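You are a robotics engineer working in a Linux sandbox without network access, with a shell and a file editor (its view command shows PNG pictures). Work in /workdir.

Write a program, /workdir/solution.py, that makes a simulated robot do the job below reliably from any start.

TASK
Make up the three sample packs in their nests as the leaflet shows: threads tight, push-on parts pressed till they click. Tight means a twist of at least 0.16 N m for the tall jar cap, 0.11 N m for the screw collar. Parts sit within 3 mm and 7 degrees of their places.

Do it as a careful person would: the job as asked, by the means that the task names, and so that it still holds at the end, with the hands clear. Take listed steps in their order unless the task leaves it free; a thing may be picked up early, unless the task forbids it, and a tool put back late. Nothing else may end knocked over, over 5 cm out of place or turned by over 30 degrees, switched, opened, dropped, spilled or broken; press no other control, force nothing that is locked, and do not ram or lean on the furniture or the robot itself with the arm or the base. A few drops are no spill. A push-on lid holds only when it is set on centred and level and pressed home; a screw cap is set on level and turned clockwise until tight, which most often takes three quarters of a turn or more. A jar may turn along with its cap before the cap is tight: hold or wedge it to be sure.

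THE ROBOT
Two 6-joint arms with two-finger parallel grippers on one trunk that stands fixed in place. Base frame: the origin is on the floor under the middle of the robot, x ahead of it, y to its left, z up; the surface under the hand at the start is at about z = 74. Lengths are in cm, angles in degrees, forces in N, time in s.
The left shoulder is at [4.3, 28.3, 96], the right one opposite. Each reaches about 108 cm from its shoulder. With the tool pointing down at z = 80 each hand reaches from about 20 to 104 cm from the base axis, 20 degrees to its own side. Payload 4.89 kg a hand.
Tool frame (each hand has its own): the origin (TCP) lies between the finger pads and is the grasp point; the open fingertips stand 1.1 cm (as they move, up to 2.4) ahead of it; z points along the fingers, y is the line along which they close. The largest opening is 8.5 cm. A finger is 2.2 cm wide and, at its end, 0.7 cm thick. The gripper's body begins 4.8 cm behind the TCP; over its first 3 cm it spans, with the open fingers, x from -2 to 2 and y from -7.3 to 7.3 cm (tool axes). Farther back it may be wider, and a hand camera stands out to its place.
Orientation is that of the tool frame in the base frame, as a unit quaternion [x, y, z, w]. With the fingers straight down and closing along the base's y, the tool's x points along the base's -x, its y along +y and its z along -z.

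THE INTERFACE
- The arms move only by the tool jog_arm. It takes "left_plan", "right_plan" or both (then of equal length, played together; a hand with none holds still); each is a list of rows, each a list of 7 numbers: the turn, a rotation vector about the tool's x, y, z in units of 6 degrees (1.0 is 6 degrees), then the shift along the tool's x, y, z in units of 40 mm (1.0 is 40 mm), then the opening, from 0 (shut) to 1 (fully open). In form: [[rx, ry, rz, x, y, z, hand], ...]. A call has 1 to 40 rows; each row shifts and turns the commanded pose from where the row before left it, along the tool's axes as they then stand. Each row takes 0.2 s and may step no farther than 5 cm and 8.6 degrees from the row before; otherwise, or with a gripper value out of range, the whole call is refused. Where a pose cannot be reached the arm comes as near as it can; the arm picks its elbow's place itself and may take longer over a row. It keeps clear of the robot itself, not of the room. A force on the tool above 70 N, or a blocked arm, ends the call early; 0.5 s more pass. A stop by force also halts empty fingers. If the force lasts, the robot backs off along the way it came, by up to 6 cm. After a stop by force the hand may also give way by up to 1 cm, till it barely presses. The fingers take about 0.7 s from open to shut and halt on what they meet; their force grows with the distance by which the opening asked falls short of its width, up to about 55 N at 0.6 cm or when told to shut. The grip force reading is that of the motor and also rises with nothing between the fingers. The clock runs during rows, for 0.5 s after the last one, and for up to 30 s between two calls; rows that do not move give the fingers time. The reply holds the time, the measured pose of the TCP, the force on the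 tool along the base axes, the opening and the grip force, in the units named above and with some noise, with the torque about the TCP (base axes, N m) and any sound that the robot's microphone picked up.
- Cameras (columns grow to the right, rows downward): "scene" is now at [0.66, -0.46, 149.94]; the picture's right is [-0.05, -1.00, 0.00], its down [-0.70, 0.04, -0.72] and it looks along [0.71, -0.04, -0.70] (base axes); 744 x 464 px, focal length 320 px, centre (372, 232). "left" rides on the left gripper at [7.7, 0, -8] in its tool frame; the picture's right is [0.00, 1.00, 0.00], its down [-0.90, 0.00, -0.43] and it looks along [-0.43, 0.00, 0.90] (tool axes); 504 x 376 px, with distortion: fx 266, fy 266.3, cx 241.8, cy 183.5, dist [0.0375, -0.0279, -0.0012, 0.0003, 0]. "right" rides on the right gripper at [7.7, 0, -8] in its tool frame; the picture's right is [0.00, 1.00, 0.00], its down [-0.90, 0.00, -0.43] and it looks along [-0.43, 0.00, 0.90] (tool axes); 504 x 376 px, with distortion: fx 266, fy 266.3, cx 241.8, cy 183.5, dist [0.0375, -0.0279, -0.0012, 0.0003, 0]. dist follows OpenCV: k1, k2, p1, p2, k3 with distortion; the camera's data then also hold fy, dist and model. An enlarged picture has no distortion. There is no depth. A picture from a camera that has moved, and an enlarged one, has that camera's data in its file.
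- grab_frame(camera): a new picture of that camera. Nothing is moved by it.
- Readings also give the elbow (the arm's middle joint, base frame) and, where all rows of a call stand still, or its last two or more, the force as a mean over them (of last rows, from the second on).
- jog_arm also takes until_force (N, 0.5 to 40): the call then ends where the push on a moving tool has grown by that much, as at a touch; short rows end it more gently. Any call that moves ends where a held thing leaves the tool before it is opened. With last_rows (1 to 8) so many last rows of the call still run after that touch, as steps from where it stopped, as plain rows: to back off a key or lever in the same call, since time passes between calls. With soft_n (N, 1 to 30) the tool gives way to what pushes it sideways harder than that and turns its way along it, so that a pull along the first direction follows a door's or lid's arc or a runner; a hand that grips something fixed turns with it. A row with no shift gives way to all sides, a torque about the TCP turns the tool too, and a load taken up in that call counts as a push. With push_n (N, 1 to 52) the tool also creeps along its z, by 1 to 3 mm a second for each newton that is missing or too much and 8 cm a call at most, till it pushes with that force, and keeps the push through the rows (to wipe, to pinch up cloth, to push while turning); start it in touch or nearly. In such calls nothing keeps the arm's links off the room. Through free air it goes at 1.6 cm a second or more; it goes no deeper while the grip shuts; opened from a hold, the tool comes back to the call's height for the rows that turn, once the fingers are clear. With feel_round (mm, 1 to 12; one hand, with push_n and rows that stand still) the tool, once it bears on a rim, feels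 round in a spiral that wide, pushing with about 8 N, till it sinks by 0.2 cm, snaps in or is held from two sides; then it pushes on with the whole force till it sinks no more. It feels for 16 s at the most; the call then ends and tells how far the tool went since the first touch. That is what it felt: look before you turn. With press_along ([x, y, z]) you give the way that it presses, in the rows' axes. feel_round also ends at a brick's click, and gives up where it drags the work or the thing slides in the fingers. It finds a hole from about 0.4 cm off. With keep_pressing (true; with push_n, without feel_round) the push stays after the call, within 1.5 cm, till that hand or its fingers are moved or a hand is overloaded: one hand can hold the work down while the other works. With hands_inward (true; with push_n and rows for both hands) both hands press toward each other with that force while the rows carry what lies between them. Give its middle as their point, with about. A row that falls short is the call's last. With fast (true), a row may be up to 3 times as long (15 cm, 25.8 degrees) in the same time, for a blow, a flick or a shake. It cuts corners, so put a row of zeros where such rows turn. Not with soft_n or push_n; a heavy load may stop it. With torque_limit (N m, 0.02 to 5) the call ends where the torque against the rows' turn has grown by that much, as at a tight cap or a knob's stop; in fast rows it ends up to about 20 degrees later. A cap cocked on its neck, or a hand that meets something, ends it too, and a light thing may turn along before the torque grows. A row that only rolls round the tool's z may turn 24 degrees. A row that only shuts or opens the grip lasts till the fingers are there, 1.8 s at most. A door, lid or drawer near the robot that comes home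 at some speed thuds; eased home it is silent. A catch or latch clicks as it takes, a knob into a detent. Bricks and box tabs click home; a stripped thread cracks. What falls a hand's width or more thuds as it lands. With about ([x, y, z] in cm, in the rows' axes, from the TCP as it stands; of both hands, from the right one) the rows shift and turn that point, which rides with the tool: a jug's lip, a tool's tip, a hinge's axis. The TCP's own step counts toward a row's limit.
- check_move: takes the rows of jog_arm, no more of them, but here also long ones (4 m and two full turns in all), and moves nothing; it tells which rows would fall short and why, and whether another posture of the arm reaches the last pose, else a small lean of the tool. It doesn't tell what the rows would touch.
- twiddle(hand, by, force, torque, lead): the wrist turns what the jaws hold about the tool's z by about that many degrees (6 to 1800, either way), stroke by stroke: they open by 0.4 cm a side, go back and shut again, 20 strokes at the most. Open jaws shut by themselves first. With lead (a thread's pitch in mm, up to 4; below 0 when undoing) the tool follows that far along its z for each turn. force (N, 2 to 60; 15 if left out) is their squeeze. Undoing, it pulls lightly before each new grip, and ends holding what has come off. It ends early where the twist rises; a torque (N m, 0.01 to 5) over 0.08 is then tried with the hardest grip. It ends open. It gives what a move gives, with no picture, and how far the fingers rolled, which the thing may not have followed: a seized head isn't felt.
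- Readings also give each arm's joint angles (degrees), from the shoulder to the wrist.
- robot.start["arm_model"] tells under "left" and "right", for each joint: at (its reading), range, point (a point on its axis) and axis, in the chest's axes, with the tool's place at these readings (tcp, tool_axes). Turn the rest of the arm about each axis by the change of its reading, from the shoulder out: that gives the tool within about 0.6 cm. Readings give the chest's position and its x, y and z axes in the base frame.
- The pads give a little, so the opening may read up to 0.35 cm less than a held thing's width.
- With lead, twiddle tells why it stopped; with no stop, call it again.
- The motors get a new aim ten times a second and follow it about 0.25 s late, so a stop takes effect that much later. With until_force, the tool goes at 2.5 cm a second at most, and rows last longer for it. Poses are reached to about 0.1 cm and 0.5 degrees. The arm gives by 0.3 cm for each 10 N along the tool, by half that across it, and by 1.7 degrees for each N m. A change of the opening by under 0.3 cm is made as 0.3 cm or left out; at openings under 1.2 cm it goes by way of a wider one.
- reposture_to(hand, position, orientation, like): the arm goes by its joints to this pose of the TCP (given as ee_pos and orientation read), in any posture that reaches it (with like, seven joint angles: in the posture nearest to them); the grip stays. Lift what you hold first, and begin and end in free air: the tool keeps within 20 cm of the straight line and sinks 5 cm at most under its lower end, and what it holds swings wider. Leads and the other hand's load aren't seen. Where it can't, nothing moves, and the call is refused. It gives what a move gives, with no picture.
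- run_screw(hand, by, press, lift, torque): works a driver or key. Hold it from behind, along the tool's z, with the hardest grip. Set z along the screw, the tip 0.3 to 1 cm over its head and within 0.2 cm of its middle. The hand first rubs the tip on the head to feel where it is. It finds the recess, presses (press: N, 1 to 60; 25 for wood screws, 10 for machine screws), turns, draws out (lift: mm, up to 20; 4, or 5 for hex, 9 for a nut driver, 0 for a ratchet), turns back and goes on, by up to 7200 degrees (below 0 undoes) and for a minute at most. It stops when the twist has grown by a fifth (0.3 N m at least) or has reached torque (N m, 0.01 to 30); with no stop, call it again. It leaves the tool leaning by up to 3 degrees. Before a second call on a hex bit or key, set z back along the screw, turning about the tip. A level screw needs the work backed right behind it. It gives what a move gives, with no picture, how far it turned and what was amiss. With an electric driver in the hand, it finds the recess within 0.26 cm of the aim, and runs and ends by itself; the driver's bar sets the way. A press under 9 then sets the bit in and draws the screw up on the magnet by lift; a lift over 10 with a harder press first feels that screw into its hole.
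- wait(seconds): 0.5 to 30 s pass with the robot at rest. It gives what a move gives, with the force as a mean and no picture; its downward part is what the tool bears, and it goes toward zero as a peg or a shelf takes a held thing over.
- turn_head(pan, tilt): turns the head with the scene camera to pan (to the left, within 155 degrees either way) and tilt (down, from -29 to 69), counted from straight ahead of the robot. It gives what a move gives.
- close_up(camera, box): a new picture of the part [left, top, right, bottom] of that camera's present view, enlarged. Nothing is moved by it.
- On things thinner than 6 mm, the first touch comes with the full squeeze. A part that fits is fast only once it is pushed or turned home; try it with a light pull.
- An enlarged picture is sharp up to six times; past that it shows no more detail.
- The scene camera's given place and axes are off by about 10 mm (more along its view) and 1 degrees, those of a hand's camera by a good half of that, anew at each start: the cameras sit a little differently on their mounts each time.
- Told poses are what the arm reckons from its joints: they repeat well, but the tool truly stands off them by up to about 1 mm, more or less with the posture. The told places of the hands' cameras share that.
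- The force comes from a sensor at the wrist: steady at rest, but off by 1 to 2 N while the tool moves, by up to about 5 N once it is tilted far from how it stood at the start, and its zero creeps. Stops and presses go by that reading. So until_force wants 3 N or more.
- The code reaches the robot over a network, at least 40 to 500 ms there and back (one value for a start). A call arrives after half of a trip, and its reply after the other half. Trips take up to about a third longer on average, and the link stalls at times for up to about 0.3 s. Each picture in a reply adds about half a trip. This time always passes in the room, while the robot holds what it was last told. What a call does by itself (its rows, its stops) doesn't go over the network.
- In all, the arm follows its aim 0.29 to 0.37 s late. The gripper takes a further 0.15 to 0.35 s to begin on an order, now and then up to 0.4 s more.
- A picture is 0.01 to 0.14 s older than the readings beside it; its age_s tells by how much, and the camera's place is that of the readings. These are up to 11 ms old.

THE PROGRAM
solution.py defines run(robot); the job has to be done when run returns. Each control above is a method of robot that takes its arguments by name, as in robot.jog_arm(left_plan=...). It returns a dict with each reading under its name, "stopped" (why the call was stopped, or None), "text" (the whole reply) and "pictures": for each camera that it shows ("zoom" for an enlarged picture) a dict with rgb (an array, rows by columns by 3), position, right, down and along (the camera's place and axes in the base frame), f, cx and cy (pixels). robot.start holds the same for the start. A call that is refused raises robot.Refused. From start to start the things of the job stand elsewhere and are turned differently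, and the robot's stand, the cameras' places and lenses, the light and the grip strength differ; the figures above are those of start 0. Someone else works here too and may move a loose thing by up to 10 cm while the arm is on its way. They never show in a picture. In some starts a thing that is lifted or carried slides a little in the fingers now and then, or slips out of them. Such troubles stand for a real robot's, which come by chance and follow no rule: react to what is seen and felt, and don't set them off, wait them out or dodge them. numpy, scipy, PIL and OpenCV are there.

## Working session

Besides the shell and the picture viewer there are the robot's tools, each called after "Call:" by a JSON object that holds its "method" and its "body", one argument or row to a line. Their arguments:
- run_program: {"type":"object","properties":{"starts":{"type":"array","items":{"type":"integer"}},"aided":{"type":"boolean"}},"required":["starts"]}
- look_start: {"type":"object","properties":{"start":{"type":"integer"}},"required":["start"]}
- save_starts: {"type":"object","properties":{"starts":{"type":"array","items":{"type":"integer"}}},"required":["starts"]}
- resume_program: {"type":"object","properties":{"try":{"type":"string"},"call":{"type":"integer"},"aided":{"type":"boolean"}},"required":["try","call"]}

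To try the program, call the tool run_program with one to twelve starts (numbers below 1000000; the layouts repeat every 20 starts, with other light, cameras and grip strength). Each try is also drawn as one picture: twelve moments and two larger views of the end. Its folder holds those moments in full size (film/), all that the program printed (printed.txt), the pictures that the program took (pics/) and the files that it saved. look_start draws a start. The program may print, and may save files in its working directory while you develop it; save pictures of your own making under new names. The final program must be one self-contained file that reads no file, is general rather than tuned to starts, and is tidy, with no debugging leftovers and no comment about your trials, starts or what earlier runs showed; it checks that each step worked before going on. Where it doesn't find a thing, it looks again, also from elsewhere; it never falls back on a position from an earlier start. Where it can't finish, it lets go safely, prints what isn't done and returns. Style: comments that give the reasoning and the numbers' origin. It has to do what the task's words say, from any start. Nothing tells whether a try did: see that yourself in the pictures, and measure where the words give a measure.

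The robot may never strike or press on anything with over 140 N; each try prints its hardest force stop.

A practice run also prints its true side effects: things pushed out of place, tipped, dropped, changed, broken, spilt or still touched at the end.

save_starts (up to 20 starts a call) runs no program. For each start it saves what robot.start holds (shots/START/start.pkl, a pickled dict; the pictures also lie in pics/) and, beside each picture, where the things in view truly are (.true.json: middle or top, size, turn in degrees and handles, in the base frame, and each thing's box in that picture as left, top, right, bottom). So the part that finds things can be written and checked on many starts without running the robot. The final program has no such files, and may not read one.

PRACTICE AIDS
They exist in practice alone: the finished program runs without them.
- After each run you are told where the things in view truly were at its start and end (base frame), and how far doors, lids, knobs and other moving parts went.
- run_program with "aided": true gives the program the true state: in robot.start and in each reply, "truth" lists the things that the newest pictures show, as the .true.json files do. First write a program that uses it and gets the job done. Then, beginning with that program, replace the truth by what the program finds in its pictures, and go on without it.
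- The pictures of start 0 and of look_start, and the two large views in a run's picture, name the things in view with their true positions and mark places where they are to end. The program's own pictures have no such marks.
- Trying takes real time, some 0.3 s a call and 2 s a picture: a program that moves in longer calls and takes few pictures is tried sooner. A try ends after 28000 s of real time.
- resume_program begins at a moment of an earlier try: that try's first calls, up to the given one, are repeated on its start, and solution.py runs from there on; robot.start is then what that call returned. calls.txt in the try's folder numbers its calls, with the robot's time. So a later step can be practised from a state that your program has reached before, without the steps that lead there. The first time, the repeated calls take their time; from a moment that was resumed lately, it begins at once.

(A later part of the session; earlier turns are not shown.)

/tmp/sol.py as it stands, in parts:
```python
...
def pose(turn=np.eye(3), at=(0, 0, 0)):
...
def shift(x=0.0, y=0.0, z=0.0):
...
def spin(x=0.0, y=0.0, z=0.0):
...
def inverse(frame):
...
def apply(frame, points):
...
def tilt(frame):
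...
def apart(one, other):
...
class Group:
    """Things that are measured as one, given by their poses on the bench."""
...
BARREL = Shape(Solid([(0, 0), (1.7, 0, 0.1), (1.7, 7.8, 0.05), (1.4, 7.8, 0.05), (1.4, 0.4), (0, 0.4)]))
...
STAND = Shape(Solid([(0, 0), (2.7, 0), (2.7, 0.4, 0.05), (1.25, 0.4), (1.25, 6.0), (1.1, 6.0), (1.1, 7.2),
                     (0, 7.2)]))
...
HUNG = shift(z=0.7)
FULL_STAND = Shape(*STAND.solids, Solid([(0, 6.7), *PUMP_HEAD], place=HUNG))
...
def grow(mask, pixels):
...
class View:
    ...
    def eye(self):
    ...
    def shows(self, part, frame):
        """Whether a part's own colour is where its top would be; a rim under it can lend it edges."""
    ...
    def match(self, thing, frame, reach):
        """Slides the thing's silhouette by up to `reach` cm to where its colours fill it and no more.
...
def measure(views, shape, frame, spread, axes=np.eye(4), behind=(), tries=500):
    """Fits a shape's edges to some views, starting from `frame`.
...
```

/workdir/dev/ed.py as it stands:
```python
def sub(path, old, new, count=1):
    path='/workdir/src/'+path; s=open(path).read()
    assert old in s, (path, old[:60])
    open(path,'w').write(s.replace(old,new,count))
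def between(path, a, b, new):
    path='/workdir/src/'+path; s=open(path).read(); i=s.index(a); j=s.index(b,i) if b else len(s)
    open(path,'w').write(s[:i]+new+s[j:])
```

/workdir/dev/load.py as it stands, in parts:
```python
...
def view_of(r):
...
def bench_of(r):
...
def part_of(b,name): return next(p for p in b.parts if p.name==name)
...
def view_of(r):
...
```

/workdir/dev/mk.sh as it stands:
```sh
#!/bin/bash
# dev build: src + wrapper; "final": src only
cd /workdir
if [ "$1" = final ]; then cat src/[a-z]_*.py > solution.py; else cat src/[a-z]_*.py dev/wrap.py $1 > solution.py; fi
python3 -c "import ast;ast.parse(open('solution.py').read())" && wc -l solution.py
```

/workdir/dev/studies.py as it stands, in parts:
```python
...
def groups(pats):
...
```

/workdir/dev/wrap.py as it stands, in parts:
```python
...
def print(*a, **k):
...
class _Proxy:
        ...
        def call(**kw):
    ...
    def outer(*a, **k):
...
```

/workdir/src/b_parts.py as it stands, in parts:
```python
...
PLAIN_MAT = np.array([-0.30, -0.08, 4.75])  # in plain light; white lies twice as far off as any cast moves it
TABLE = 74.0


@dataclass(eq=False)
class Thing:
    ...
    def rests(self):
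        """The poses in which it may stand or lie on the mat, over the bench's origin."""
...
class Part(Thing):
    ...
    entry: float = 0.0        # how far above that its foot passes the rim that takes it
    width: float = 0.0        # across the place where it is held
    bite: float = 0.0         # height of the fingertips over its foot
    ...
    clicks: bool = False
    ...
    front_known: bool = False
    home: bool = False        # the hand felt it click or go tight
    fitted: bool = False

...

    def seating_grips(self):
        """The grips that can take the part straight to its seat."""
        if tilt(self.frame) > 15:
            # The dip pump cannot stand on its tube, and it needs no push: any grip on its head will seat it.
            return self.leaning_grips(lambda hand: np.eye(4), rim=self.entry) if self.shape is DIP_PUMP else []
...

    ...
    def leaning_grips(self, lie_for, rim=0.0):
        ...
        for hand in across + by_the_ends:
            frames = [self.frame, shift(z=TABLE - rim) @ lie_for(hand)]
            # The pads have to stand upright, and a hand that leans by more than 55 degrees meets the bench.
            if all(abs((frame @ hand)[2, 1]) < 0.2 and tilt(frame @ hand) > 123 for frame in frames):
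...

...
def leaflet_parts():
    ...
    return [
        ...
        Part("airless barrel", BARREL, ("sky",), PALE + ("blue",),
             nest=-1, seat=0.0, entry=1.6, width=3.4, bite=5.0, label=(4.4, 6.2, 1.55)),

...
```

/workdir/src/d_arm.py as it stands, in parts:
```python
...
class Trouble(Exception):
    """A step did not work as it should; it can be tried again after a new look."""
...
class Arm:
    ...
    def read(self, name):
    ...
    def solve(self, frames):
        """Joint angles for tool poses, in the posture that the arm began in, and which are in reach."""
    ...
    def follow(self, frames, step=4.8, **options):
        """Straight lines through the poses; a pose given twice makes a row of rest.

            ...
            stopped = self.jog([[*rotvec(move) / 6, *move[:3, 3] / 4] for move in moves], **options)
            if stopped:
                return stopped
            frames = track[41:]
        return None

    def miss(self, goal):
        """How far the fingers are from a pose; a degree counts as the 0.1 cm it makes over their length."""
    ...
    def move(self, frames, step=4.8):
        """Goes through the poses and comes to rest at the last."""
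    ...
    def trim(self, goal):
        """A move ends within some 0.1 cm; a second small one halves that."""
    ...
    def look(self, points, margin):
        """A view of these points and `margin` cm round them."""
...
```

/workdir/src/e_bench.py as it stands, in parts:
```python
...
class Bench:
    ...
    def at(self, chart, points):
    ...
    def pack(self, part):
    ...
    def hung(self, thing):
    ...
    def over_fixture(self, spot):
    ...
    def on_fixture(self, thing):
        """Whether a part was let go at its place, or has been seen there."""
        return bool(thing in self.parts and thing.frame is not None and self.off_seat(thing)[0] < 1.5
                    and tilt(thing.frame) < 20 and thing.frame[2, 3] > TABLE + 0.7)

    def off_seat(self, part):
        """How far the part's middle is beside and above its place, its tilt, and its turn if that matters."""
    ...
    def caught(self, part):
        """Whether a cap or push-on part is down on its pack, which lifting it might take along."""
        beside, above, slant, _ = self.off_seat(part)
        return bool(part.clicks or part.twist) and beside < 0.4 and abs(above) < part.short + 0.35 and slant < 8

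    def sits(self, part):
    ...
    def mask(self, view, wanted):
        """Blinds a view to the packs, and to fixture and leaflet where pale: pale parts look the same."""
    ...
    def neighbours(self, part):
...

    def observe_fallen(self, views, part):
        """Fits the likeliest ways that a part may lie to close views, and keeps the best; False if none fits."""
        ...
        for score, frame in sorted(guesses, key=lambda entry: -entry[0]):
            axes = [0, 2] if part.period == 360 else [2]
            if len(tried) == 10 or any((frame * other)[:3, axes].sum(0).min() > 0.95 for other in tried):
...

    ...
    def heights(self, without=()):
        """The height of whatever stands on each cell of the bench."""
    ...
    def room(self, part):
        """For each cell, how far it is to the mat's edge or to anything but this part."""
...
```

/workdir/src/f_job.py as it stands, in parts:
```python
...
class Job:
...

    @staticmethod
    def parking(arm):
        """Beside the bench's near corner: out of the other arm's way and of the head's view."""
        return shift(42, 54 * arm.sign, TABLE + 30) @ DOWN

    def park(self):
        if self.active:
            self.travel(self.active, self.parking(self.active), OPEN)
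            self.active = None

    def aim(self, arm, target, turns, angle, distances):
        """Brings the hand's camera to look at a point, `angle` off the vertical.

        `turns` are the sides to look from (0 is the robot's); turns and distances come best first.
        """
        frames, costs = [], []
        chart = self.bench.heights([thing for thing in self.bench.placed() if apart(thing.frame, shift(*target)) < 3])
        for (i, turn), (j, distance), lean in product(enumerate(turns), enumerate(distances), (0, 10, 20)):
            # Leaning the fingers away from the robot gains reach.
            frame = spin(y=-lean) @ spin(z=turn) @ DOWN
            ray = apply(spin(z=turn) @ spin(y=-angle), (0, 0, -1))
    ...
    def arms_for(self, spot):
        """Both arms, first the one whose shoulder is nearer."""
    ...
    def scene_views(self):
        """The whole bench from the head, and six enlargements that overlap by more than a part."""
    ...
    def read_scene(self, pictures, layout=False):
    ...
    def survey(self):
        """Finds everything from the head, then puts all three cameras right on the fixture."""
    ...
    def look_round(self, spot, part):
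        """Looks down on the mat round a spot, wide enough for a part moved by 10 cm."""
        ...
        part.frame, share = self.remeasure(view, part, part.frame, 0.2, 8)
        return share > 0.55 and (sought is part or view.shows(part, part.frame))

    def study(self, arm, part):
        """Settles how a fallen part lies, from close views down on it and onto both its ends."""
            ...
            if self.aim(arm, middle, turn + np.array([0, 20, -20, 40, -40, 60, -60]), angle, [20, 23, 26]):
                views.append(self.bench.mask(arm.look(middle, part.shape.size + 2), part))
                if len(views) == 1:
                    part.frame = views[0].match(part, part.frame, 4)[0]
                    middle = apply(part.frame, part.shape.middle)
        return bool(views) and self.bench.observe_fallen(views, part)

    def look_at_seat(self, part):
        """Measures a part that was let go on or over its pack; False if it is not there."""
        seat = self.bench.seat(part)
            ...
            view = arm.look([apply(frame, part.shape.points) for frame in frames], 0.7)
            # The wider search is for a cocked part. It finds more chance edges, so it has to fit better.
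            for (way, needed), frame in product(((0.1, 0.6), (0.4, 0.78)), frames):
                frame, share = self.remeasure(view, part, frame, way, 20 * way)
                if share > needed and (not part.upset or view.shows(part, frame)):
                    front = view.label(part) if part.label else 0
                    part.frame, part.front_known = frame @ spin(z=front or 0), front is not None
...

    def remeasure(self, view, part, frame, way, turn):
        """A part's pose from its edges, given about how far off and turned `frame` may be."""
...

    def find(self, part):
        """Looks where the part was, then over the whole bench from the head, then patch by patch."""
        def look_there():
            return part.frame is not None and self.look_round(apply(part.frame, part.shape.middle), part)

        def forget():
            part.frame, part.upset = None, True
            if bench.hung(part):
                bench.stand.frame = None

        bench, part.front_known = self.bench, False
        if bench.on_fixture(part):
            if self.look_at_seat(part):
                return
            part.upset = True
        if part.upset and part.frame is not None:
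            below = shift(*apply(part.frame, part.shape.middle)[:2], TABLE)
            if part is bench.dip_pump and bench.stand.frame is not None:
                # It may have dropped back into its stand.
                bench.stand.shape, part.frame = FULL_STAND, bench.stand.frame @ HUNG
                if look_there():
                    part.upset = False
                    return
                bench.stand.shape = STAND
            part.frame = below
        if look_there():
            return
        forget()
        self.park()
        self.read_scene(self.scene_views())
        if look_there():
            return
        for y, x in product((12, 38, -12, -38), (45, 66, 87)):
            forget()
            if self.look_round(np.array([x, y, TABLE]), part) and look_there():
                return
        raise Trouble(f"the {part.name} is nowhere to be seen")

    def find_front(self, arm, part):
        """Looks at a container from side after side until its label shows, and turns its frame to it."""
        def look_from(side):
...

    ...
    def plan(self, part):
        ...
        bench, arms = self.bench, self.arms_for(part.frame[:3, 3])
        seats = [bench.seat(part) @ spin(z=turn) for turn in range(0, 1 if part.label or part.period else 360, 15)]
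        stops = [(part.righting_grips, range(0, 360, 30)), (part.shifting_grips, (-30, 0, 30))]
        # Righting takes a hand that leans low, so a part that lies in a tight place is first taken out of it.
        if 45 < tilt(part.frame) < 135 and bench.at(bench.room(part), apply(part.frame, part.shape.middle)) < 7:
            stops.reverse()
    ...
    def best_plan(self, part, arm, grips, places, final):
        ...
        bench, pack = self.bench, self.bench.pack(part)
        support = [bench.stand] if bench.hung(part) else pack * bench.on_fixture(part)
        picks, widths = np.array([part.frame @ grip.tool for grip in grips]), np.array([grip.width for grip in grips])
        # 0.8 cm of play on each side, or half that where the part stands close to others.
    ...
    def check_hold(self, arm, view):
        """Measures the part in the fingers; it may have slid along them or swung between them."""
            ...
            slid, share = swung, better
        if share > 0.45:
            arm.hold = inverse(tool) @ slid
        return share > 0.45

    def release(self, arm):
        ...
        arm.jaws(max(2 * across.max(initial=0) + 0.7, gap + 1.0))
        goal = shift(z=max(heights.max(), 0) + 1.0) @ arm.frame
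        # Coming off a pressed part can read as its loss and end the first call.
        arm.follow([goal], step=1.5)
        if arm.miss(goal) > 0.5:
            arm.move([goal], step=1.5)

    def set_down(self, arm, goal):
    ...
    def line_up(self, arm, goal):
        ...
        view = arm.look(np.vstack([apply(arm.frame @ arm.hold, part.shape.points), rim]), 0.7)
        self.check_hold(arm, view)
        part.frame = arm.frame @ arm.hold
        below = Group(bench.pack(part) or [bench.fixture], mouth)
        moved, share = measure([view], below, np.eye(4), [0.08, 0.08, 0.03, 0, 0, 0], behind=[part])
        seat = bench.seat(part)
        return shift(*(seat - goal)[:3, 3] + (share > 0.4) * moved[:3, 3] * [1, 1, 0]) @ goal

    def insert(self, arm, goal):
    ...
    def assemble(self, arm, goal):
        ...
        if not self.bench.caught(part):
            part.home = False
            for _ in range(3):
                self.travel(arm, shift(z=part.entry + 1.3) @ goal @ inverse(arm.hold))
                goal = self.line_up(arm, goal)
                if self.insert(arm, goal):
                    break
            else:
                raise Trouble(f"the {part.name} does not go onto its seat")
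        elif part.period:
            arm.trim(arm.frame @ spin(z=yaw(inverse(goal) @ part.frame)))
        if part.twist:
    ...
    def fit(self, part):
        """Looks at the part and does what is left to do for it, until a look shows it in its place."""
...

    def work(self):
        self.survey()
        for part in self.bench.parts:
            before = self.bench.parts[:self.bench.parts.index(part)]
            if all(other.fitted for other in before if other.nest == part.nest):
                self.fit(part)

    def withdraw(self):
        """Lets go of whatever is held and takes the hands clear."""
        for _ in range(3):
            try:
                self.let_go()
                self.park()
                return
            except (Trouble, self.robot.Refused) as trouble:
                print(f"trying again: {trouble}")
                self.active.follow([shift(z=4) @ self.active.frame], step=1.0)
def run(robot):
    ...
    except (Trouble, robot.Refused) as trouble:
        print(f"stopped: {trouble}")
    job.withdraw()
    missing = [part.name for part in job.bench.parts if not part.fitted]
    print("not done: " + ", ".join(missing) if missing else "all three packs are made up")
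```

```bash
cd /workdir && rm -rf /tmp/src_v3 && cp -r src /tmp/src_v3 && python3 - <<'EOF'
exec(open('dev/ed.py').read())
# --- arm: go on after a false alarm
sub('d_arm.py', '''            if stopped:
                return stopped
            frames = track[41:]
''', '''            # An empty hand that comes off a pressed part can read as a loss; it then goes on from there.
            if stopped and (self.load or "left the tool" not in stopped):
                return stopped
            frames = track[np.argmin([self.miss(frame) for frame in track[:41]]) + 2 if stopped else 41:]
''')
sub('f_job.py', '''        goal = shift(z=max(heights.max(), 0) + 1.0) @ arm.frame
        # Coming off a pressed part can read as its loss and end the first call.
        arm.follow([goal], step=1.5)
        if arm.miss(goal) > 0.5:
            arm.move([goal], step=1.5)
''', '''        arm.move([shift(z=max(heights.max(), 0) + 1.0) @ arm.frame], step=1.5)
''')
# --- grips
sub('b_parts.py', '''    home: bool = False ''', '''    floor: float = TABLE      # height of what it rests on
    home: bool = False ''')
sub('b_parts.py', '''        if tilt(self.frame) > 15:
''', '''        if tilt(self.frame) > COCKED:
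''')
sub('b_parts.py', '''            frames = [self.frame, shift(z=TABLE - rim) @ lie_for(hand)]
''', '''            frames = [shift(z=TABLE - self.floor) @ self.frame, shift(z=TABLE - rim) @ lie_for(hand)]
''')
sub('b_parts.py', '''TABLE = 74.0
''', '''TABLE = 74.0
COCKED = 33  # degrees of tilt up to which a part is still taken from above; a spout rests on its nose at 36
''')
sub('b_parts.py', 'width=3.4, bite=5.0, label', 'width=3.4, bite=5.5, label')
# --- bench
sub('e_bench.py', '''                    and tilt(thing.frame) < 20 and thing.frame[2, 3] > TABLE + 0.7)''',
 '''                    and tilt(thing.frame) < COCKED and thing.frame[2, 3] > TABLE + 0.7)''')
sub('e_bench.py', '''        """Whether a cap or push-on part is down on its pack, which lifting it might take along."""
        beside, above, slant, _ = self.off_seat(part)
        return bool(part.clicks or part.twist) and beside < 0.4 and abs(above) < part.short + 0.35 and slant < 8
''', '''        """Whether a part is down on its seat, where it only has to be turned or pressed."""
        beside, above, slant, _ = self.off_seat(part)
        stays = part.clicks or part.twist or part.shape is BARREL
        return bool(stays) and beside < 0.4 and abs(above) < part.short + 0.35 and slant < 8
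''')
between('e_bench.py', '    def observe_fallen', '            axes = [0, 2]', '''    @staticmethod
    def triangulate(views, part, frame):
        """Shifts a pose to where the rays through the part's best silhouettes meet."""
        middle = apply(frame, part.shape.middle)
        rays = [apply(view.match(part, frame, 2.5)[0], part.shape.middle) - view.eye for view in views]
        across = [np.eye(3) - np.outer(ray, ray) / (ray @ ray) for ray in rays]
        pull = sum(plane @ (view.eye - middle) for plane, view in zip(across, views))
        return shift(*np.linalg.solve(sum(across) + 0.003 * np.eye(3), pull)) @ frame

    def observe_fallen(self, views, part):
        """Fits the likeliest ways that a part may lie to close views, and keeps the best; False if none fits."""
        middle, behind, tried, fits = apply(part.frame, part.shape.middle), self.neighbours(part), [], []
        if self.over_fixture(middle):
            # On a rim or a block it may have come to rest at any tilt.
            turns = [np.eye(3), *Rotation.random(500 if part.period else 150, random_state=0).as_matrix()]
            frames = [self.triangulate(views, part, pose(turn, middle) @ shift(*-part.shape.middle)) for turn in turns]
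        else:
            frames = [views[0].match(part, shift(*middle[:2]) @ rest, 2)[0] for rest in part.rests()]
        for frame in sorted(frames, key=lambda frame: -sum(view.match(part, frame, 0.3)[1] for view in views)):
''')
# --- job
sub('f_job.py', '''        return share > 0.55 and (sought is part or view.shows(part, part.frame))
''', '''        # An empty stand's own edges bear out up to 0.7 of the pump's.
        return share > (0.55 if sought is part else 0.77)
''')
sub('f_job.py', '''                views.append(self.bench.mask(arm.look(middle, part.shape.size + 2), part))
''', '''                view = arm.look(middle, part.shape.size + 2)
                views.append(view if self.bench.over_fixture(middle) else self.bench.mask(view, part))
''')
sub('f_job.py', '''            # The wider search is for a cocked part. It finds more chance edges, so it has to fit better.
            for (way, needed), frame in product(((0.1, 0.6), (0.4, 0.78)), frames):
                frame, share = self.remeasure(view, part, frame, way, 20 * way)
                if share > needed and (not part.upset or view.shows(part, frame)):
''', '''            # The wider search is for a cocked part. Chance edges bear out up to 0.67 of a pose off the seat.
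            for way, start in product((0.1, 0.4), frames):
                frame, share = self.remeasure(view, part, start, way, 20 * way)
                needed = 0.6 if way == 0.1 and start is frames[0] else 0.75
                if share > needed and (not part.upset or view.shows(part, frame)):
''')
between('f_job.py', '    def find(self, part):', '    def find_front', '''    def find(self, part):
        """Looks where the part was, then over the whole bench from the head, at its pack, and patch by patch."""
        def look_there():
            return part.frame is not None and self.look_round(apply(part.frame, part.shape.middle), part)

        def forget():
            part.frame, part.upset = None, True
            if bench.hung(part):
                bench.stand.frame = None

        bench, part.front_known = self.bench, False
        if bench.on_fixture(part):
            if self.look_at_seat(part):
                return
            part.upset = True
        if part.upset and part.frame is not None:
            below = shift(*apply(part.frame, part.shape.middle)[:2], TABLE)
            if part is bench.dip_pump and bench.stand.frame is not None and apart(below, bench.stand.frame) < 3:
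                # It may have dropped back into its stand.
                bench.stand.shape, part.frame = FULL_STAND, bench.stand.frame @ HUNG
                if look_there():
                    part.upset = False
                    return
                bench.stand.shape = STAND
            part.frame = below
        if look_there():
            return
        forget()
        self.park()
        self.read_scene(self.scene_views())
        if look_there():
            return
        part.frame = bench.seat(part) @ shift(z=part.entry)
        if not bench.hung(part) and self.study(self.arms_for(part.frame[:3, 3])[0], part):
            return
        for y, x in product((12, 38, -12, -38), (45, 66, 87)):
            forget()
            if self.look_round(np.array([x, y, TABLE]), part):
                return
        forget()
        raise Trouble(f"the {part.name} is nowhere to be seen")

''')
sub('f_job.py', '''        seats = [bench.seat(part) @ spin(z=turn) for turn in range(0, 1 if part.label or part.period else 360, 15)]
''', '''        middle = apply(part.frame, part.shape.middle)
        under = bench.at(grow(bench.heights([part]), 1 / bench.CELL), middle)
        part.floor = np.clip(under, TABLE, middle[2])
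        seats = [bench.seat(part) @ spin(z=turn) for turn in range(0, 1 if part.label or part.period else 360, 15)]
''')
sub('f_job.py', '''bench.at(bench.room(part), apply(part.frame, part.shape.middle)) < 7:''', '''bench.at(bench.room(part), middle) < 7:''')
sub('f_job.py', '''        support = [bench.stand] if bench.hung(part) else pack * bench.on_fixture(part)
''', '''        support = [bench.stand] if bench.hung(part) else pack * (apart(part.frame, bench.seat(part)) < 2)
''')
sub('f_job.py', '''        if share > 0.45:
            arm.hold = inverse(tool) @ slid
        return share > 0.45
''', '''        # A true fit bears out some 0.7 of the edges or more, a false one under 0.5.
        if share > 0.55:
            arm.hold = inverse(tool) @ slid
        return share > 0.55
''')
sub('f_job.py', '''        self.check_hold(arm, view)
        part.frame = arm.frame @ arm.hold
        below = Group(bench.pack(part) or [bench.fixture], mouth)
        moved, share = measure([view], below, np.eye(4), [0.08, 0.08, 0.03, 0, 0, 0], behind=[part])
        seat = bench.seat(part)
        return shift(*(seat - goal)[:3, 3] + (share > 0.4) * moved[:3, 3] * [1, 1, 0]) @ goal
''', '''        if not self.check_hold(arm, view):
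            raise Trouble(f"the {part.name} has shifted too far in the fingers")
        part.frame = arm.frame @ arm.hold
        below = Group([bench.fixture] if part.label else bench.pack(part), mouth)
        moved, share = measure([view], below, np.eye(4), [0.08, 0.08, 0.03, 0, 0, 0], behind=[part])
        if share < 0.4:
            raise Trouble(f"the seat for the {part.name} is not as it should be")
        return shift(*(bench.seat(part) - goal)[:3, 3] + moved[:3, 3] * [1, 1, 0]) @ goal
''')
sub('f_job.py', '''            part.home = False
            for _ in range(3):
''', '''            part.home = False
            if self.bench.on_fixture(part) and not part.label:
                # A cocked part can wedge on its pack and lift it along, so it is set straight first.
                straight = shift(z=self.bench.off_seat(part)[1]) @ goal @ inverse(arm.hold)
                arm.follow([straight], step=0.5, until_force=10)
            for _ in range(3):
''')
sub('f_job.py', '''        elif part.period:
            arm.trim(''', '''        elif part.period or part.label:
            arm.trim(''')
between('f_job.py', '    def work(self):', '    def withdraw', '''    def work(self):
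        """Fits the parts in the leaflet's order, then makes sure that the containers still stand as they should."""
        self.survey()
        parts = self.bench.parts
        # What fails in the first round may succeed in the second, once the bench is emptier.
        for _ in range(2):
            for i, part in enumerate(parts):
                if not part.fitted and all(other.fitted for other in parts[:i] if other.nest == part.nest):
                    self.fit(part)
            for container in [part for part in parts if part.label and part.fitted]:
                container.fitted = False
                self.fit(container)
            if all(part.fitted for part in parts):
                return

''')
EOF
grep -n "shows(" src/*.py; grep -n "tilt(part.frame) < 15\|> 10" src/f_job.py; cat dev/studies.py | head -50
```

```text
src/c_view.py:54:    def shows(self, part, frame):
src/f_job.py:213:                if share > needed and (not part.upset or view.shows(part, frame)):
221:        bench, lying = self.bench, tilt(frame) > 10
580:                if part.label and not part.front_known and tilt(part.frame) < 15:
exec(open('/workdir/dev/load.py').read())
def groups(pats):
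    out=[]
    for pat in pats:
        last=None
        for r in recs(pat):
            if r['callers'][0]=='study' or (len(r['callers'])>1 and r['callers'][1]=='study' and r['callers'][0] in('look','_look','outer')):
                if last is None or len(out[-1])==3 or last['part']!=r['part']: out.append([])
                out[-1].append(r); last=r
            else: last=None
    good=[]
    for g in out:
        t=g[-1]['truth'].get(g[0]['part']); f=g[-1]['frames'][g[0]['part']]
        if t and any(g[0]['part'] in r['fresh'] for r in g) and np.linalg.norm(f[:2,3]-t['centre'][:2])<8: good.append(g)
    return good
```

```bash
cd /workdir && export OPENBLAS_NUM_THREADS=1; python3 dev/replay.py runs/022_start* ; cat > /tmp/t.py <<'EOF'
exec(open('/workdir/dev/studies.py').read())
G=groups(['022_*','020_*'])
for g in G:
    r=g[-1]; b=bench_of(r); p=part_of(b,r['part']); p.upset=True
    mid=apply(p.frame,p.shape.middle)
    if not b.over_fixture(mid): continue
    views=[view_of(x) for x in g]; t=time.time()
    ok=b.observe_fallen(views,p); T=r['truth'][p.name]
    print(r['run'][-11:],r['n'],p.name,len(views),ok,apply(p.frame,p.shape.middle)-T['centre'],round(tilt(p.frame)),T['tilt'],round(time.time()-t,1),flush=True)
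EOF
python3 /tmp/t.py
```

```text
runs/022_start0 193
runs/022_start1 207
runs/022_start2 118
runs/022_start3 209
/022_start0 66 square jar 3 True [0.034 0.004 0.041] 30 30 46.5
/022_start0 82 square jar 3 True [ 0.039  0.051 -0.024] 31 30 37.2
/022_start0 92 square jar 3 True [0.028 0.016 0.022] 31 30 38.2
/022_start0 129 square jar 3 True [ 0.031  0.032 -0.029] 30 30 35.8
/022_start0 139 square jar 3 True [0.027 0.014 0.006] 30 30 36.0
/022_start0 147 square jar 3 True [ 0.032  0.03  -0.008] 31 30 35.6
/022_start0 184 square jar 3 True [ 0.051  0.042 -0.023] 30 30 36.4
/022_start0 194 square jar 3 True [ 0.053  0.023 -0.001] 30 30 37.7
/022_start0 231 square jar 3 True [ 0.036  0.049 -0.035] 30 30 34.5
/022_start0 253 square jar 3 True [0.04  0.025 0.021] 31 30 33.7
/022_start0 269 square jar 3 True [ 0.032  0.033 -0.015] 30 30 33.8
/022_start0 279 square jar 3 True [0.035 0.007 0.03 ] 30 30 34.9
/022_start0 287 square jar 3 True [0.195 0.273 0.001] 36 30 33.8
/022_start1 202 airless barrel 3 True [-0.13  -0.325 -0.383] 91 90 13.2
/022_start1 292 refill pod 3 False [ 1.772 -4.228 -4.737] 44 58 12.0
```

```bash
cd /workdir && dev/mk.sh dev/drop.py
```

```text
2046 solution.py
```

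Call:
{"method": "run_program", "body": {
  "starts": [20,21,23,24],
  "aided": true
}}

```text
start 20: the program ran to its end; ended at 82 s after 40 calls; force stops 0; side effects: none; picture: runs/023_start20/film.png
truly, at the start (base frame, cm): square jar middle [65.2, -4.5, 76.3], turned -47.0 degrees; refill pod middle [73.9, 32.5, 76.2], turned -28.0 degrees; sealing disc middle [97.5, 39.3, 75.0], turned -149.0 degrees; square bottle middle [94.3, -22.4, 78.0], turned 22.0 degrees; dip tube pump middle [82.9, -17.7, 79.2], turned -65.0 degrees; airless barrel middle [79.3, -39.3, 77.9], turned 155.0 degrees; follower piston middle [69.5, -13.6, 74.8], turned 4.0 degrees; tall jar cap middle [60.9, 15.8, 75.5], turned 42.0 degrees; screw collar middle [59.8, -22.8, 74.9], turned 29.0 degrees; spout head middle [86.1, -32.6, 75.0], turned 25.0 degrees; airless pump middle [72.5, -45.2, 75.8], turned 143.0 degrees; airless actuator middle [90.5, 40.4, 74.8], turned 143.0 degrees; blue overcap middle [85.5, 32.0, 75.5], turned 84.0 degrees; dip tube stand middle [82.9, -17.7, 77.6], turned -65.0 degrees
truly, at the end (base frame, cm): square jar middle [65.2, -4.5, 76.3], turned -47.0 degrees; refill pod middle [73.9, 32.5, 76.2], turned -28.0 degrees; sealing disc middle [97.5, 39.3, 75.0], turned -149.0 degrees; square bottle middle [94.3, -22.4, 78.0], turned 22.0 degrees; dip tube pump middle [82.9, -17.7, 79.2], turned -65.0 degrees; airless barrel middle [79.3, -39.3, 77.9], turned 155.0 degrees; follower piston middle [69.5, -13.6, 74.8], turned 4.0 degrees; tall jar cap middle [60.9, 15.8, 75.5], turned 42.0 degrees; screw collar middle [59.8, -22.8, 74.9], turned 29.0 degrees; spout head middle [86.1, -32.6, 75.0], turned 25.0 degrees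; airless actuator middle [90.5, 40.4, 74.8], turned 143.0 degrees; blue overcap middle [85.5, 32.0, 75.5], turned 84.0 degrees; dip tube stand middle [82.9, -17.7, 77.6], turned -65.0 degrees; leaflet middle [105.7, 9.3, 87.3], turned -85.0 degrees
Traceback (most recent call last):
  File "solution.py", line 1992, in run
    _plain_run(_Proxy(robot))
    ~~~~~~~~~~^^^^^^^^^^^^^^^
  File "solution.py", line 1832, in run
    job.work()
    ~~~~~~~~^^
  File "solution.py", line 1810, in work
    self.fit(part)
    ~~~~~~~~^^^^^^
  File "solution.py", line 1919, in outer
    r = inner(*a, **k)
  File "solution.py", line 1793, in fit
    plan = self.plan(part)
  File "solution.py", line 1919, in outer
    r = inner(*a, **k)
  File "solution.py", line 1528, in plan
    plan = self.best_plan(part, arm, grips, places, final=not turns)
  File "solution.py", line 1539, in best_plan
    support = [bench.stand] if bench.hung(part) else pack * (apart(part.frame, bench.seat(part)) < 2)
                                                     ~~~~~^~~~~~~~~~~~~~~~~~~~~~~~~~~~~~~~~~~~~~~~~~~
TypeError: can't multiply sequence by non-int of type 'numpy.bool'
40: .frame, bench.seat(part)) < 2)
                                                     ~~~~~^~~~~~~~~~~~~~~~~~~~~~~~~~~~~~~~~~~~~~~~~~~
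TypeError: can't multiply sequence by non-int of type 'numpy.bool'

start 21: the program ran to its end; ended at 76 s after 39 calls; force stops 0; side effects: none; picture: runs/023_start21/film.png
truly, at the start (base frame, cm): square jar middle [52.4, 20.0, 76.3], turned -69.0 degrees; refill pod middle [76.3, -8.7, 76.2], turned 98.0 degrees; sealing disc middle [50.6, 37.5, 75.0], turned -171.0 degrees; square bottle middle [46.5, -50.6, 78.0], turned 17.0 degrees; dip tube pump middle [81.5, -35.2, 79.2], turned -116.0 degrees; airless barrel middle [38.4, -32.1, 77.9], turned -135.0 degrees; follower piston middle [69.5, -42.5, 74.8], turned -136.0 degrees; tall jar cap middle [66.6, 13.8, 75.5], turned 99.0 degrees; screw collar middle [72.7, -18.5, 74.9], turned -65.0 degrees; spout head middle [62.8, -36.7, 75.0], turned -122.0 degrees; airless pump middle [61.7, -43.5, 75.8], turned -118.0 degrees; airless actuator middle [67.4, 22.2, 74.8], turned -137.0 degrees; blue overcap middle [67.9, 39.0, 75.5], turned 173.0 degrees; dip tube stand middle [81.5, -35.2, 77.6], turned -116.0 degrees
truly, at the end (base frame, cm): square jar middle [52.4, 20.0, 76.3], turned -69.0 degrees; refill pod middle [76.3, -8.7, 76.2], turned 98.0 degrees; sealing disc middle [50.6, 37.5, 75.0], turned -171.0 degrees; square bottle middle [46.5, -50.6, 78.0], turned 17.0 degrees; dip tube pump middle [81.5, -35.2, 79.2], turned -116.0 degrees; airless barrel middle [38.4, -32.1, 77.9], turned -135.0 degrees; follower piston middle [69.5, -42.5, 74.8], turned -136.0 degrees; tall jar cap middle [66.6, 13.8, 75.5], turned 99.0 degrees; screw collar middle [72.7, -18.5, 74.9], turned -65.0 degrees; spout head middle [62.8, -36.7, 75.0], turned -122.0 degrees; airless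 pump middle [61.7, -43.5, 75.8], turned -118.0 degrees; airless actuator middle [67.4, 22.2, 74.8], turned -137.0 degrees; blue overcap middle [67.9, 39.0, 75.5], turned 173.0 degrees
Traceback (most recent call last):
  File "solution.py", line 1992, in run
    _plain_run(_Proxy(robot))
    ~~~~~~~~~~^^^^^^^^^^^^^^^
  File "solution.py", line 1832, in run
    job.work()
    ~~~~~~~~^^
  File "solution.py", line 1810, in work
    self.fit(part)
    ~~~~~~~~^^^^^^
  File "solution.py", line 1919, in outer
    r = inner(*a, **k)
  File "solution.py", line 1793, in fit
    plan = self.plan(part)
  File "solution.py", line 1919, in outer
    r = inner(*a, **k)
  File "solution.py", line 1528, in plan
    plan = self.best_plan(part, arm, grips, places, final=not turns)
  File "solution.py", line 1539, in best_plan
    support = [bench.stand] if bench.hung(part) else pack * (apart(part.frame, bench.seat(part)) < 2)
                                                     ~~~~~^~~~~~~~~~~~~~~~~~~~~~~~~~~~~~~~~~~~~~~~~~~
TypeError: can't multiply sequence by non-int of type 'numpy.bool'
39: .frame, bench.seat(part)) < 2)
                                                     ~~~~~^~~~~~~~~~~~~~~~~~~~~~~~~~~~~~~~~~~~~~~~~~~
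TypeError: can't multiply sequence by non-int of type 'numpy.bool'

start 23: the program ran to its end; ended at 88 s after 43 calls; force stops 0; side effects: none; picture: runs/023_start23/film.png
truly, at the start (base frame, cm): square jar middle [87.8, 27.8, 76.3], turned 150.0 degrees; refill pod middle [53.3, -7.5, 76.2], turned 10.0 degrees; sealing disc middle [75.6, 15.4, 75.0], turned -35.0 degrees; square bottle middle [54.8, -35.7, 78.0], turned 40.0 degrees; dip tube pump middle [78.0, -39.9, 79.2], turned -51.0 degrees; airless barrel middle [87.6, -33.1, 77.9], turned 179.0 degrees; follower piston middle [87.7, -55.8, 74.8], turned -163.0 degrees; tall jar cap middle [62.6, 33.6, 75.5], turned -24.0 degrees; screw collar middle [64.5, -8.3, 74.9], turned -172.0 degrees; spout head middle [64.6, -1.9, 75.0], turned 11.0 degrees; airless pump middle [81.0, -48.5, 75.8], turned 60.0 degrees; airless actuator middle [59.4, -5.3, 74.8], turned -73.0 degrees; blue overcap middle [80.9, -12.4, 75.5], turned -177.0 degrees; dip tube stand middle [78.0, -39.9, 77.6], turned -51.0 degrees
truly, at the end (base frame, cm): square jar middle [87.8, 27.8, 76.3], turned 150.0 degrees; refill pod middle [53.3, -7.5, 76.2], turned 10.0 degrees; sealing disc middle [75.6, 15.4, 75.0], turned -35.0 degrees; square bottle middle [54.8, -35.7, 78.0], turned 40.0 degrees; dip tube pump middle [78.0, -39.9, 79.2], turned -51.0 degrees; airless barrel middle [87.6, -33.1, 77.9], turned 179.0 degrees; follower piston middle [87.7, -55.8, 74.8], turned -163.0 degrees; tall jar cap middle [62.6, 33.6, 75.5], turned -24.0 degrees; screw collar middle [64.5, -8.3, 74.9], turned -172.0 degrees; spout head middle [64.6, -1.9, 75.0], turned 11.0 degrees; airless pump middle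 [81.0, -48.5, 75.8], turned 60.0 degrees; airless actuator middle [59.4, -5.3, 74.8], turned -73.0 degrees; blue overcap middle [80.9, -12.4, 75.5], turned -177.0 degrees; faults bin middle [104.0, 46.0, 77.7], turned -87.0 degrees; leaflet middle [98.9, -5.0, 87.3], turned -83.0 degrees
Traceback (most recent call last):
  File "solution.py", line 1992, in run
    _plain_run(_Proxy(robot))
    ~~~~~~~~~~^^^^^^^^^^^^^^^
  File "solution.py", line 1832, in run
    job.work()
    ~~~~~~~~^^
  File "solution.py", line 1810, in work
    self.fit(part)
    ~~~~~~~~^^^^^^
  File "solution.py", line 1919, in outer
    r = inner(*a, **k)
  File "solution.py", line 1793, in fit
    plan = self.plan(part)
  File "solution.py", line 1919, in outer
    r = inner(*a, **k)
  File "solution.py", line 1528, in plan
    plan = self.best_plan(part, arm, grips, places, final=not turns)
  File "solution.py", line 1539, in best_plan
    support = [bench.stand] if bench.hung(part) else pack * (apart(part.frame, bench.seat(part)) < 2)
                                                     ~~~~~^~~~~~~~~~~~~~~~~~~~~~~~~~~~~~~~~~~~~~~~~~~
TypeError: can't multiply sequence by non-int of type 'numpy.bool'
43: .frame, bench.seat(part)) < 2)
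                                                     ~~~~~^~~~~~~~~~~~~~~~~~~~~~~~~~~~~~~~~~~~~~~~~~~
TypeError: can't multiply sequence by non-int of type 'numpy.bool'

start 24: the program ran to its end; ended at 97 s after 39 calls; force stops 0; side effects: none; picture: runs/023_start24/film.png
truly, at the start (base frame, cm): square jar middle [70.6, 26.1, 76.3], turned -109.0 degrees; refill pod middle [74.9, 11.3, 76.2], turned -89.0 degrees; sealing disc middle [81.8, 30.0, 75.0], turned 102.0 degrees; square bottle middle [64.4, -56.3, 78.0], turned -147.0 degrees; dip tube pump middle [82.5, -40.1, 79.2], turned -109.0 degrees; airless barrel middle [51.3, -45.2, 77.9], turned 150.0 degrees; follower piston middle [73.3, -28.7, 74.8], turned -138.0 degrees; tall jar cap middle [54.8, -4.1, 75.5], turned 19.0 degrees; screw collar middle [75.5, -10.7, 74.9], turned 159.0 degrees; spout head middle [73.5, -35.6, 75.0], turned -164.0 degrees; airless pump middle [58.2, -20.7, 75.8], turned 61.0 degrees; airless actuator middle [61.0, 35.1, 74.8], turned 56.0 degrees; blue overcap middle [48.8, 11.6, 75.5], turned -14.0 degrees; dip tube stand middle [82.5, -40.1, 77.6], turned -109.0 degrees
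truly, at the end (base frame, cm): square jar middle [70.6, 26.1, 76.3], turned -109.0 degrees; refill pod middle [74.9, 11.3, 76.2], turned -89.0 degrees; sealing disc middle [81.8, 30.0, 75.0], turned 102.0 degrees; square bottle middle [64.4, -56.3, 78.0], turned -147.0 degrees; dip tube pump middle [82.5, -40.1, 79.2], turned -109.0 degrees; airless barrel middle [51.3, -45.2, 77.9], turned 150.0 degrees; follower piston middle [73.3, -28.7, 74.8], turned -138.0 degrees; tall jar cap middle [54.8, -4.1, 75.5], turned 19.0 degrees; screw collar middle [75.5, -10.7, 74.9], turned 159.0 degrees; spout head middle [73.5, -35.6, 75.0], turned -164.0 degrees; airless pump middle [58.2, -20.7, 75.8], turned 61.0 degrees; airless actuator middle [61.0, 35.1, 74.8], turned 56.0 degrees; blue overcap middle [48.8, 11.6, 75.5], turned -14.0 degrees; faults bin middle [99.0, 46.0, 77.7], turned -87.0 degrees; leaflet middle [92.6, -10.8, 87.3], turned -95.0 degrees
Traceback (most recent call last):
  File "solution.py", line 1992, in run
    _plain_run(_Proxy(robot))
    ~~~~~~~~~~^^^^^^^^^^^^^^^
  File "solution.py", line 1832, in run
    job.work()
    ~~~~~~~~^^
  File "solution.py", line 1810, in work
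    self.fit(part)
    ~~~~~~~~^^^^^^
  File "solution.py", line 1919, in outer
    r = inner(*a, **k)
  File "solution.py", line 1793, in fit
    plan = self.plan(part)
  File "solution.py", line 1919, in outer
    r = inner(*a, **k)
  File "solution.py", line 1528, in plan
    plan = self.best_plan(part, arm, grips, places, final=not turns)
  File "solution.py", line 1539, in best_plan
    support = [bench.stand] if bench.hung(part) else pack * (apart(part.frame, bench.seat(part)) < 2)
                                                     ~~~~~^~~~~~~~~~~~~~~~~~~~~~~~~~~~~~~~~~~~~~~~~~~
TypeError: can't multiply sequence by non-int of type 'numpy.bool'
39: .frame, bench.seat(part)) < 2)
                                                     ~~~~~^~~~~~~~~~~~~~~~~~~~~~~~~~~~~~~~~~~~~~~~~~~
TypeError: can't multiply sequence by non-int of type 'numpy.bool'
```

```bash
cd /workdir && export OPENBLAS_NUM_THREADS=1; python3 - <<'EOF'
exec(open('dev/ed.py').read())
sub('f_job.py', '''        support = [bench.stand] if bench.hung(part) else pack * (apart(part.frame, bench.seat(part)) < 2)
''', '''        support = [bench.stand] if bench.hung(part) else pack if apart(part.frame, bench.seat(part)) < 2 else []
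''')
sub('f_job.py', '''        print(f"stopped: {trouble}")
    job.withdraw()
    missing = [part.name for part in job.bench.parts if not part.fitted]
    print("not done: " + ", ".join(missing) if missing else "all three packs are made up")
''', '''        print(f"stopped: {trouble}")
    finally:
        job.withdraw()
        missing = [part.name for part in job.bench.parts if not part.fitted]
        print("not done: " + ", ".join(missing) if missing else "all three packs are made up")
''')
EOF
python3 dev/moved.py 3 & python3 dev/fallen.py 9 | grep -c FAIL; wait; dev/mk.sh dev/drop.py
```

```text
3 73.5 45 []
0
2047 solution.py
```

Call:
{"method": "run_program", "body": {
  "starts": [20,21,23,24],
  "aided": true
}}

```text
start 20: the program ran to its end; ended at 3177 s after 1277 calls; force stops 0; side effects: none; picture: runs/024_start20/film.png
truly, at the start (base frame, cm): square jar middle [65.2, -4.5, 76.3], turned -47.0 degrees; refill pod middle [73.9, 32.5, 76.2], turned -28.0 degrees; sealing disc middle [97.5, 39.3, 75.0], turned -149.0 degrees; square bottle middle [94.3, -22.4, 78.0], turned 22.0 degrees; dip tube pump middle [82.9, -17.7, 79.2], turned -65.0 degrees; airless barrel middle [79.3, -39.3, 77.9], turned 155.0 degrees; follower piston middle [69.5, -13.6, 74.8], turned 4.0 degrees; tall jar cap middle [60.9, 15.8, 75.5], turned 42.0 degrees; screw collar middle [59.8, -22.8, 74.9], turned 29.0 degrees; spout head middle [86.1, -32.6, 75.0], turned 25.0 degrees; airless pump middle [72.5, -45.2, 75.8], turned 143.0 degrees; airless actuator middle [90.5, 40.4, 74.8], turned 143.0 degrees; blue overcap middle [85.5, 32.0, 75.5], turned 84.0 degrees; dip tube stand middle [82.9, -17.7, 77.6], turned -65.0 degrees
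truly, at the end (base frame, cm): square jar middle [78.5, 9.6, 77.7], turned -92.0 degrees; refill pod middle [78.5, 9.6, 78.2], turned -50.0 degrees; square bottle middle [85.6, 3.9, 75.9], turned 177.0 degrees; dip tube pump middle [83.1, -17.6, 79.2], turned -67.0 degrees; airless barrel middle [78.5, -7.7, 79.3], turned -91.0 degrees; follower piston middle [78.5, -7.7, 76.6], turned -166.0 degrees; tall jar cap middle [78.5, 9.6, 80.7], turned -129.0 degrees; screw collar middle [59.8, -22.8, 74.9], turned 29.0 degrees; spout head middle [86.1, -32.6, 75.0], turned 25.0 degrees; blue overcap middle [78.5, -7.7, 85.8], turned 39.0 degrees
ng again: the airless barrel is nowhere to be seen
966: trying again: the square jar is nowhere to be seen
1005: trying again: the square jar is nowhere to be seen
1044: trying again: the square jar is nowhere to be seen
1083: trying again: the square jar is nowhere to be seen
1092: trying again: no grip on the square bottle is free and in reach
1100: trying again: no grip on the square bottle is free and in reach
1108: trying again: no grip on the square bottle is free and in reach
1116: trying again: no grip on the square bottle is free and in reach
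1156: trying again: the airless barrel is nowhere to be seen
1196: trying again: the airless barrel is nowhere to be seen
1236: trying again: the airless barrel is nowhere to be seen
1276: trying again: the airless barrel is nowhere to be seen
1277: not done: square jar, square bottle, airless barrel, dip tube pump, screw collar, spout head

start 21: the program ran to its end; ended at 1405 s after 645 calls; force stops 0; side effects: none; picture: runs/024_start21/film.png
truly, at the start (base frame, cm): square jar middle [52.4, 20.0, 76.3], turned -69.0 degrees; refill pod middle [76.3, -8.7, 76.2], turned 98.0 degrees; sealing disc middle [50.6, 37.5, 75.0], turned -171.0 degrees; square bottle middle [46.5, -50.6, 78.0], turned 17.0 degrees; dip tube pump middle [81.5, -35.2, 79.2], turned -116.0 degrees; airless barrel middle [38.4, -32.1, 77.9], turned -135.0 degrees; follower piston middle [69.5, -42.5, 74.8], turned -136.0 degrees; tall jar cap middle [66.6, 13.8, 75.5], turned 99.0 degrees; screw collar middle [72.7, -18.5, 74.9], turned -65.0 degrees; spout head middle [62.8, -36.7, 75.0], turned -122.0 degrees; airless pump middle [61.7, -43.5, 75.8], turned -118.0 degrees; airless actuator middle [67.4, 22.2, 74.8], turned -137.0 degrees; blue overcap middle [67.9, 39.0, 75.5], turned 173.0 degrees; dip tube stand middle [81.5, -35.2, 77.6], turned -116.0 degrees
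truly, at the end (base frame, cm): square jar middle [63.5, -0.4, 77.7], turned -92.0 degrees; refill pod middle [63.5, -0.4, 78.2], turned 112.0 degrees; sealing disc middle [63.5, -0.3, 80.8], turned 171.0 degrees; square bottle middle [63.5, -9.0, 79.4], turned -90.0 degrees; dip tube pump middle [74.2, -21.3, 74.8], turned -41.0 degrees; airless barrel middle [63.5, -17.6, 79.3], turned -93.0 degrees; tall jar cap middle [63.5, -0.4, 80.7], turned -87.0 degrees; screw collar middle [75.5, -23.3, 74.9], turned -72.0 degrees; spout head middle [62.8, -36.7, 75.0], turned -122.0 degrees; airless pump middle [63.5, -17.6, 84.1], turned -50.0 degrees; airless actuator middle [63.5, -17.6, 85.9], turned -165.0 degrees; blue overcap middle [63.5, -17.6, 85.8], turned 69.0 degrees

376: DROP sealing disc at [59.03 12.2  83.67]
378: trying again: the sealing disc has slipped
413: DROP airless pump at [ 63.61 -17.55  88.11]
415: trying again: the airless pump has slipped
449: trying again: the right arm did not get where it should
463: DROP tall jar cap at [63.33 -0.39 85.79]
465: trying again: the tall jar cap has slipped
533: DROP airless actuator at [ 63.48 -17.49  89.19]
535: trying again: the airless actuator has slipped
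558: DROP blue overcap at [67.5  34.71 82.96]
560: trying again: the blue overcap has slipped
621: trying again: the left arm did not get where it should
632: trying again: the left arm did not get where it should
634: trying again: the left arm did not get where it should
636: trying again: the left arm did not get where it should
638: trying again: the left arm did not get where it should
645: not done: dip tube pump, screw collar, spout head

start 23: the program ran to its end; ended at 2683 s after 1208 calls; force stops 0; side effects: none; picture: runs/024_start23/film.png
truly, at the start (base frame, cm): square jar middle [87.8, 27.8, 76.3], turned 150.0 degrees; refill pod middle [53.3, -7.5, 76.2], turned 10.0 degrees; sealing disc middle [75.6, 15.4, 75.0], turned -35.0 degrees; square bottle middle [54.8, -35.7, 78.0], turned 40.0 degrees; dip tube pump middle [78.0, -39.9, 79.2], turned -51.0 degrees; airless barrel middle [87.6, -33.1, 77.9], turned 179.0 degrees; follower piston middle [87.7, -55.8, 74.8], turned -163.0 degrees; tall jar cap middle [62.6, 33.6, 75.5], turned -24.0 degrees; screw collar middle [64.5, -8.3, 74.9], turned -172.0 degrees; spout head middle [64.6, -1.9, 75.0], turned 11.0 degrees; airless pump middle [81.0, -48.5, 75.8], turned 60.0 degrees; airless actuator middle [59.4, -5.3, 74.8], turned -73.0 degrees; blue overcap middle [80.9, -12.4, 75.5], turned -177.0 degrees; dip tube stand middle [78.0, -39.9, 77.6], turned -51.0 degrees
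truly, at the end (base frame, cm): square jar middle [73.5, -0.4, 77.7], turned -92.0 degrees; refill pod middle [73.5, -0.4, 78.2], turned 4.0 degrees; sealing disc middle [73.5, -0.4, 80.8], turned -51.0 degrees; square bottle middle [73.5, -9.0, 79.4], turned -91.0 degrees; dip tube pump middle [73.5, -9.1, 81.4], turned -51.0 degrees; airless barrel middle [73.5, -17.6, 79.3], turned -91.0 degrees; tall jar cap middle [73.5, -0.4, 80.7], turned 132.0 degrees; screw collar middle [73.5, -9.0, 83.0], turned -179.0 degrees; spout head middle [72.7, -9.1, 86.0], turned -90.0 degrees; airless pump middle [73.5, -17.6, 84.1], turned 93.0 degrees; airless actuator middle [73.5, -17.6, 85.9], turned 107.0 degrees; blue overcap middle [73.5, -17.6, 85.8], turned 165.0 degrees
trying again: the left arm did not get where it should
751: DROP airless actuator at [ 65.15 -10.12  86.57]
753: trying again: the airless actuator has slipped
832: trying again: the right arm did not get where it should
849: DROP blue overcap at [ 73.56 -17.57  90.45]
851: trying again: the blue overcap has slipped
875: trying again: the fingers did not shut on the airless barrel
923: trying again: the airless barrel is nowhere to be seen
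963: trying again: the airless barrel is nowhere to be seen
1003: trying again: the airless barrel is nowhere to be seen
1043: trying again: the airless barrel is nowhere to be seen
1083: trying again: the airless barrel is nowhere to be seen
1123: trying again: the airless barrel is nowhere to be seen
1163: trying again: the airless barrel is nowhere to be seen
1203: trying again: the airless barrel is nowhere to be seen
1208: not done: airless barrel

start 24: the program ran to its end; ended at 3273 s after 1199 calls; force stops 0; side effects: none; picture: runs/024_start24/film.png
truly, at the start (base frame, cm): square jar middle [70.6, 26.1, 76.3], turned -109.0 degrees; refill pod middle [74.9, 11.3, 76.2], turned -89.0 degrees; sealing disc middle [81.8, 30.0, 75.0], turned 102.0 degrees; square bottle middle [64.4, -56.3, 78.0], turned -147.0 degrees; dip tube pump middle [82.5, -40.1, 79.2], turned -109.0 degrees; airless barrel middle [51.3, -45.2, 77.9], turned 150.0 degrees; follower piston middle [73.3, -28.7, 74.8], turned -138.0 degrees; tall jar cap middle [54.8, -4.1, 75.5], turned 19.0 degrees; screw collar middle [75.5, -10.7, 74.9], turned 159.0 degrees; spout head middle [73.5, -35.6, 75.0], turned -164.0 degrees; airless pump middle [58.2, -20.7, 75.8], turned 61.0 degrees; airless actuator middle [61.0, 35.1, 74.8], turned 56.0 degrees; blue overcap middle [48.8, 11.6, 75.5], turned -14.0 degrees; dip tube stand middle [82.5, -40.1, 77.6], turned -109.0 degrees
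truly, at the end (base frame, cm): square jar middle [68.5, -0.4, 77.7], turned -92.0 degrees; refill pod middle [68.5, -0.4, 78.2], turned -110.0 degrees; sealing disc middle [68.5, -0.4, 80.8], turned 67.0 degrees; square bottle middle [68.5, -9.0, 79.4], turned -91.0 degrees; dip tube pump middle [68.6, -8.9, 81.4], turned -86.0 degrees; airless barrel middle [68.5, -17.6, 79.3], turned -93.0 degrees; follower piston middle [68.5, -17.6, 76.6], turned -147.0 degrees; tall jar cap middle [68.5, -0.4, 80.7], turned -150.0 degrees; screw collar middle [68.5, -9.0, 83.0], turned 173.0 degrees; spout head middle [67.7, -8.9, 86.0], turned -90.0 degrees; airless pump middle [68.5, -17.6, 84.1], turned 84.0 degrees; airless actuator middle [68.5, -17.6, 85.9], turned 120.0 degrees; blue overcap middle [68.5, -17.6, 85.8], turned -24.0 degrees
2: DROP airless actuator at [63.5  17.52 83.3 ]
694: trying again: the airless actuator has slipped
829: trying again: the right arm did not get where it should
844: DROP blue overcap at [ 68.46 -17.67  91.15]
846: trying again: the blue overcap has slipped
858: trying again: the right arm did not get where it should
872: trying again: the fingers did not shut on the airless barrel
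921: trying again: the airless barrel is nowhere to be seen
961: trying again: the airless barrel is nowhere to be seen
999: trying again: the airless barrel is nowhere to be seen
1037: trying again: the airless barrel is nowhere to be seen
1075: trying again: the airless barrel is nowhere to be seen
1115: trying again: the airless barrel is nowhere to be seen
1156: trying again: the airless barrel is nowhere to be seen
1194: trying again: the airless barrel is nowhere to be seen
1199: not done: airless barrel
```

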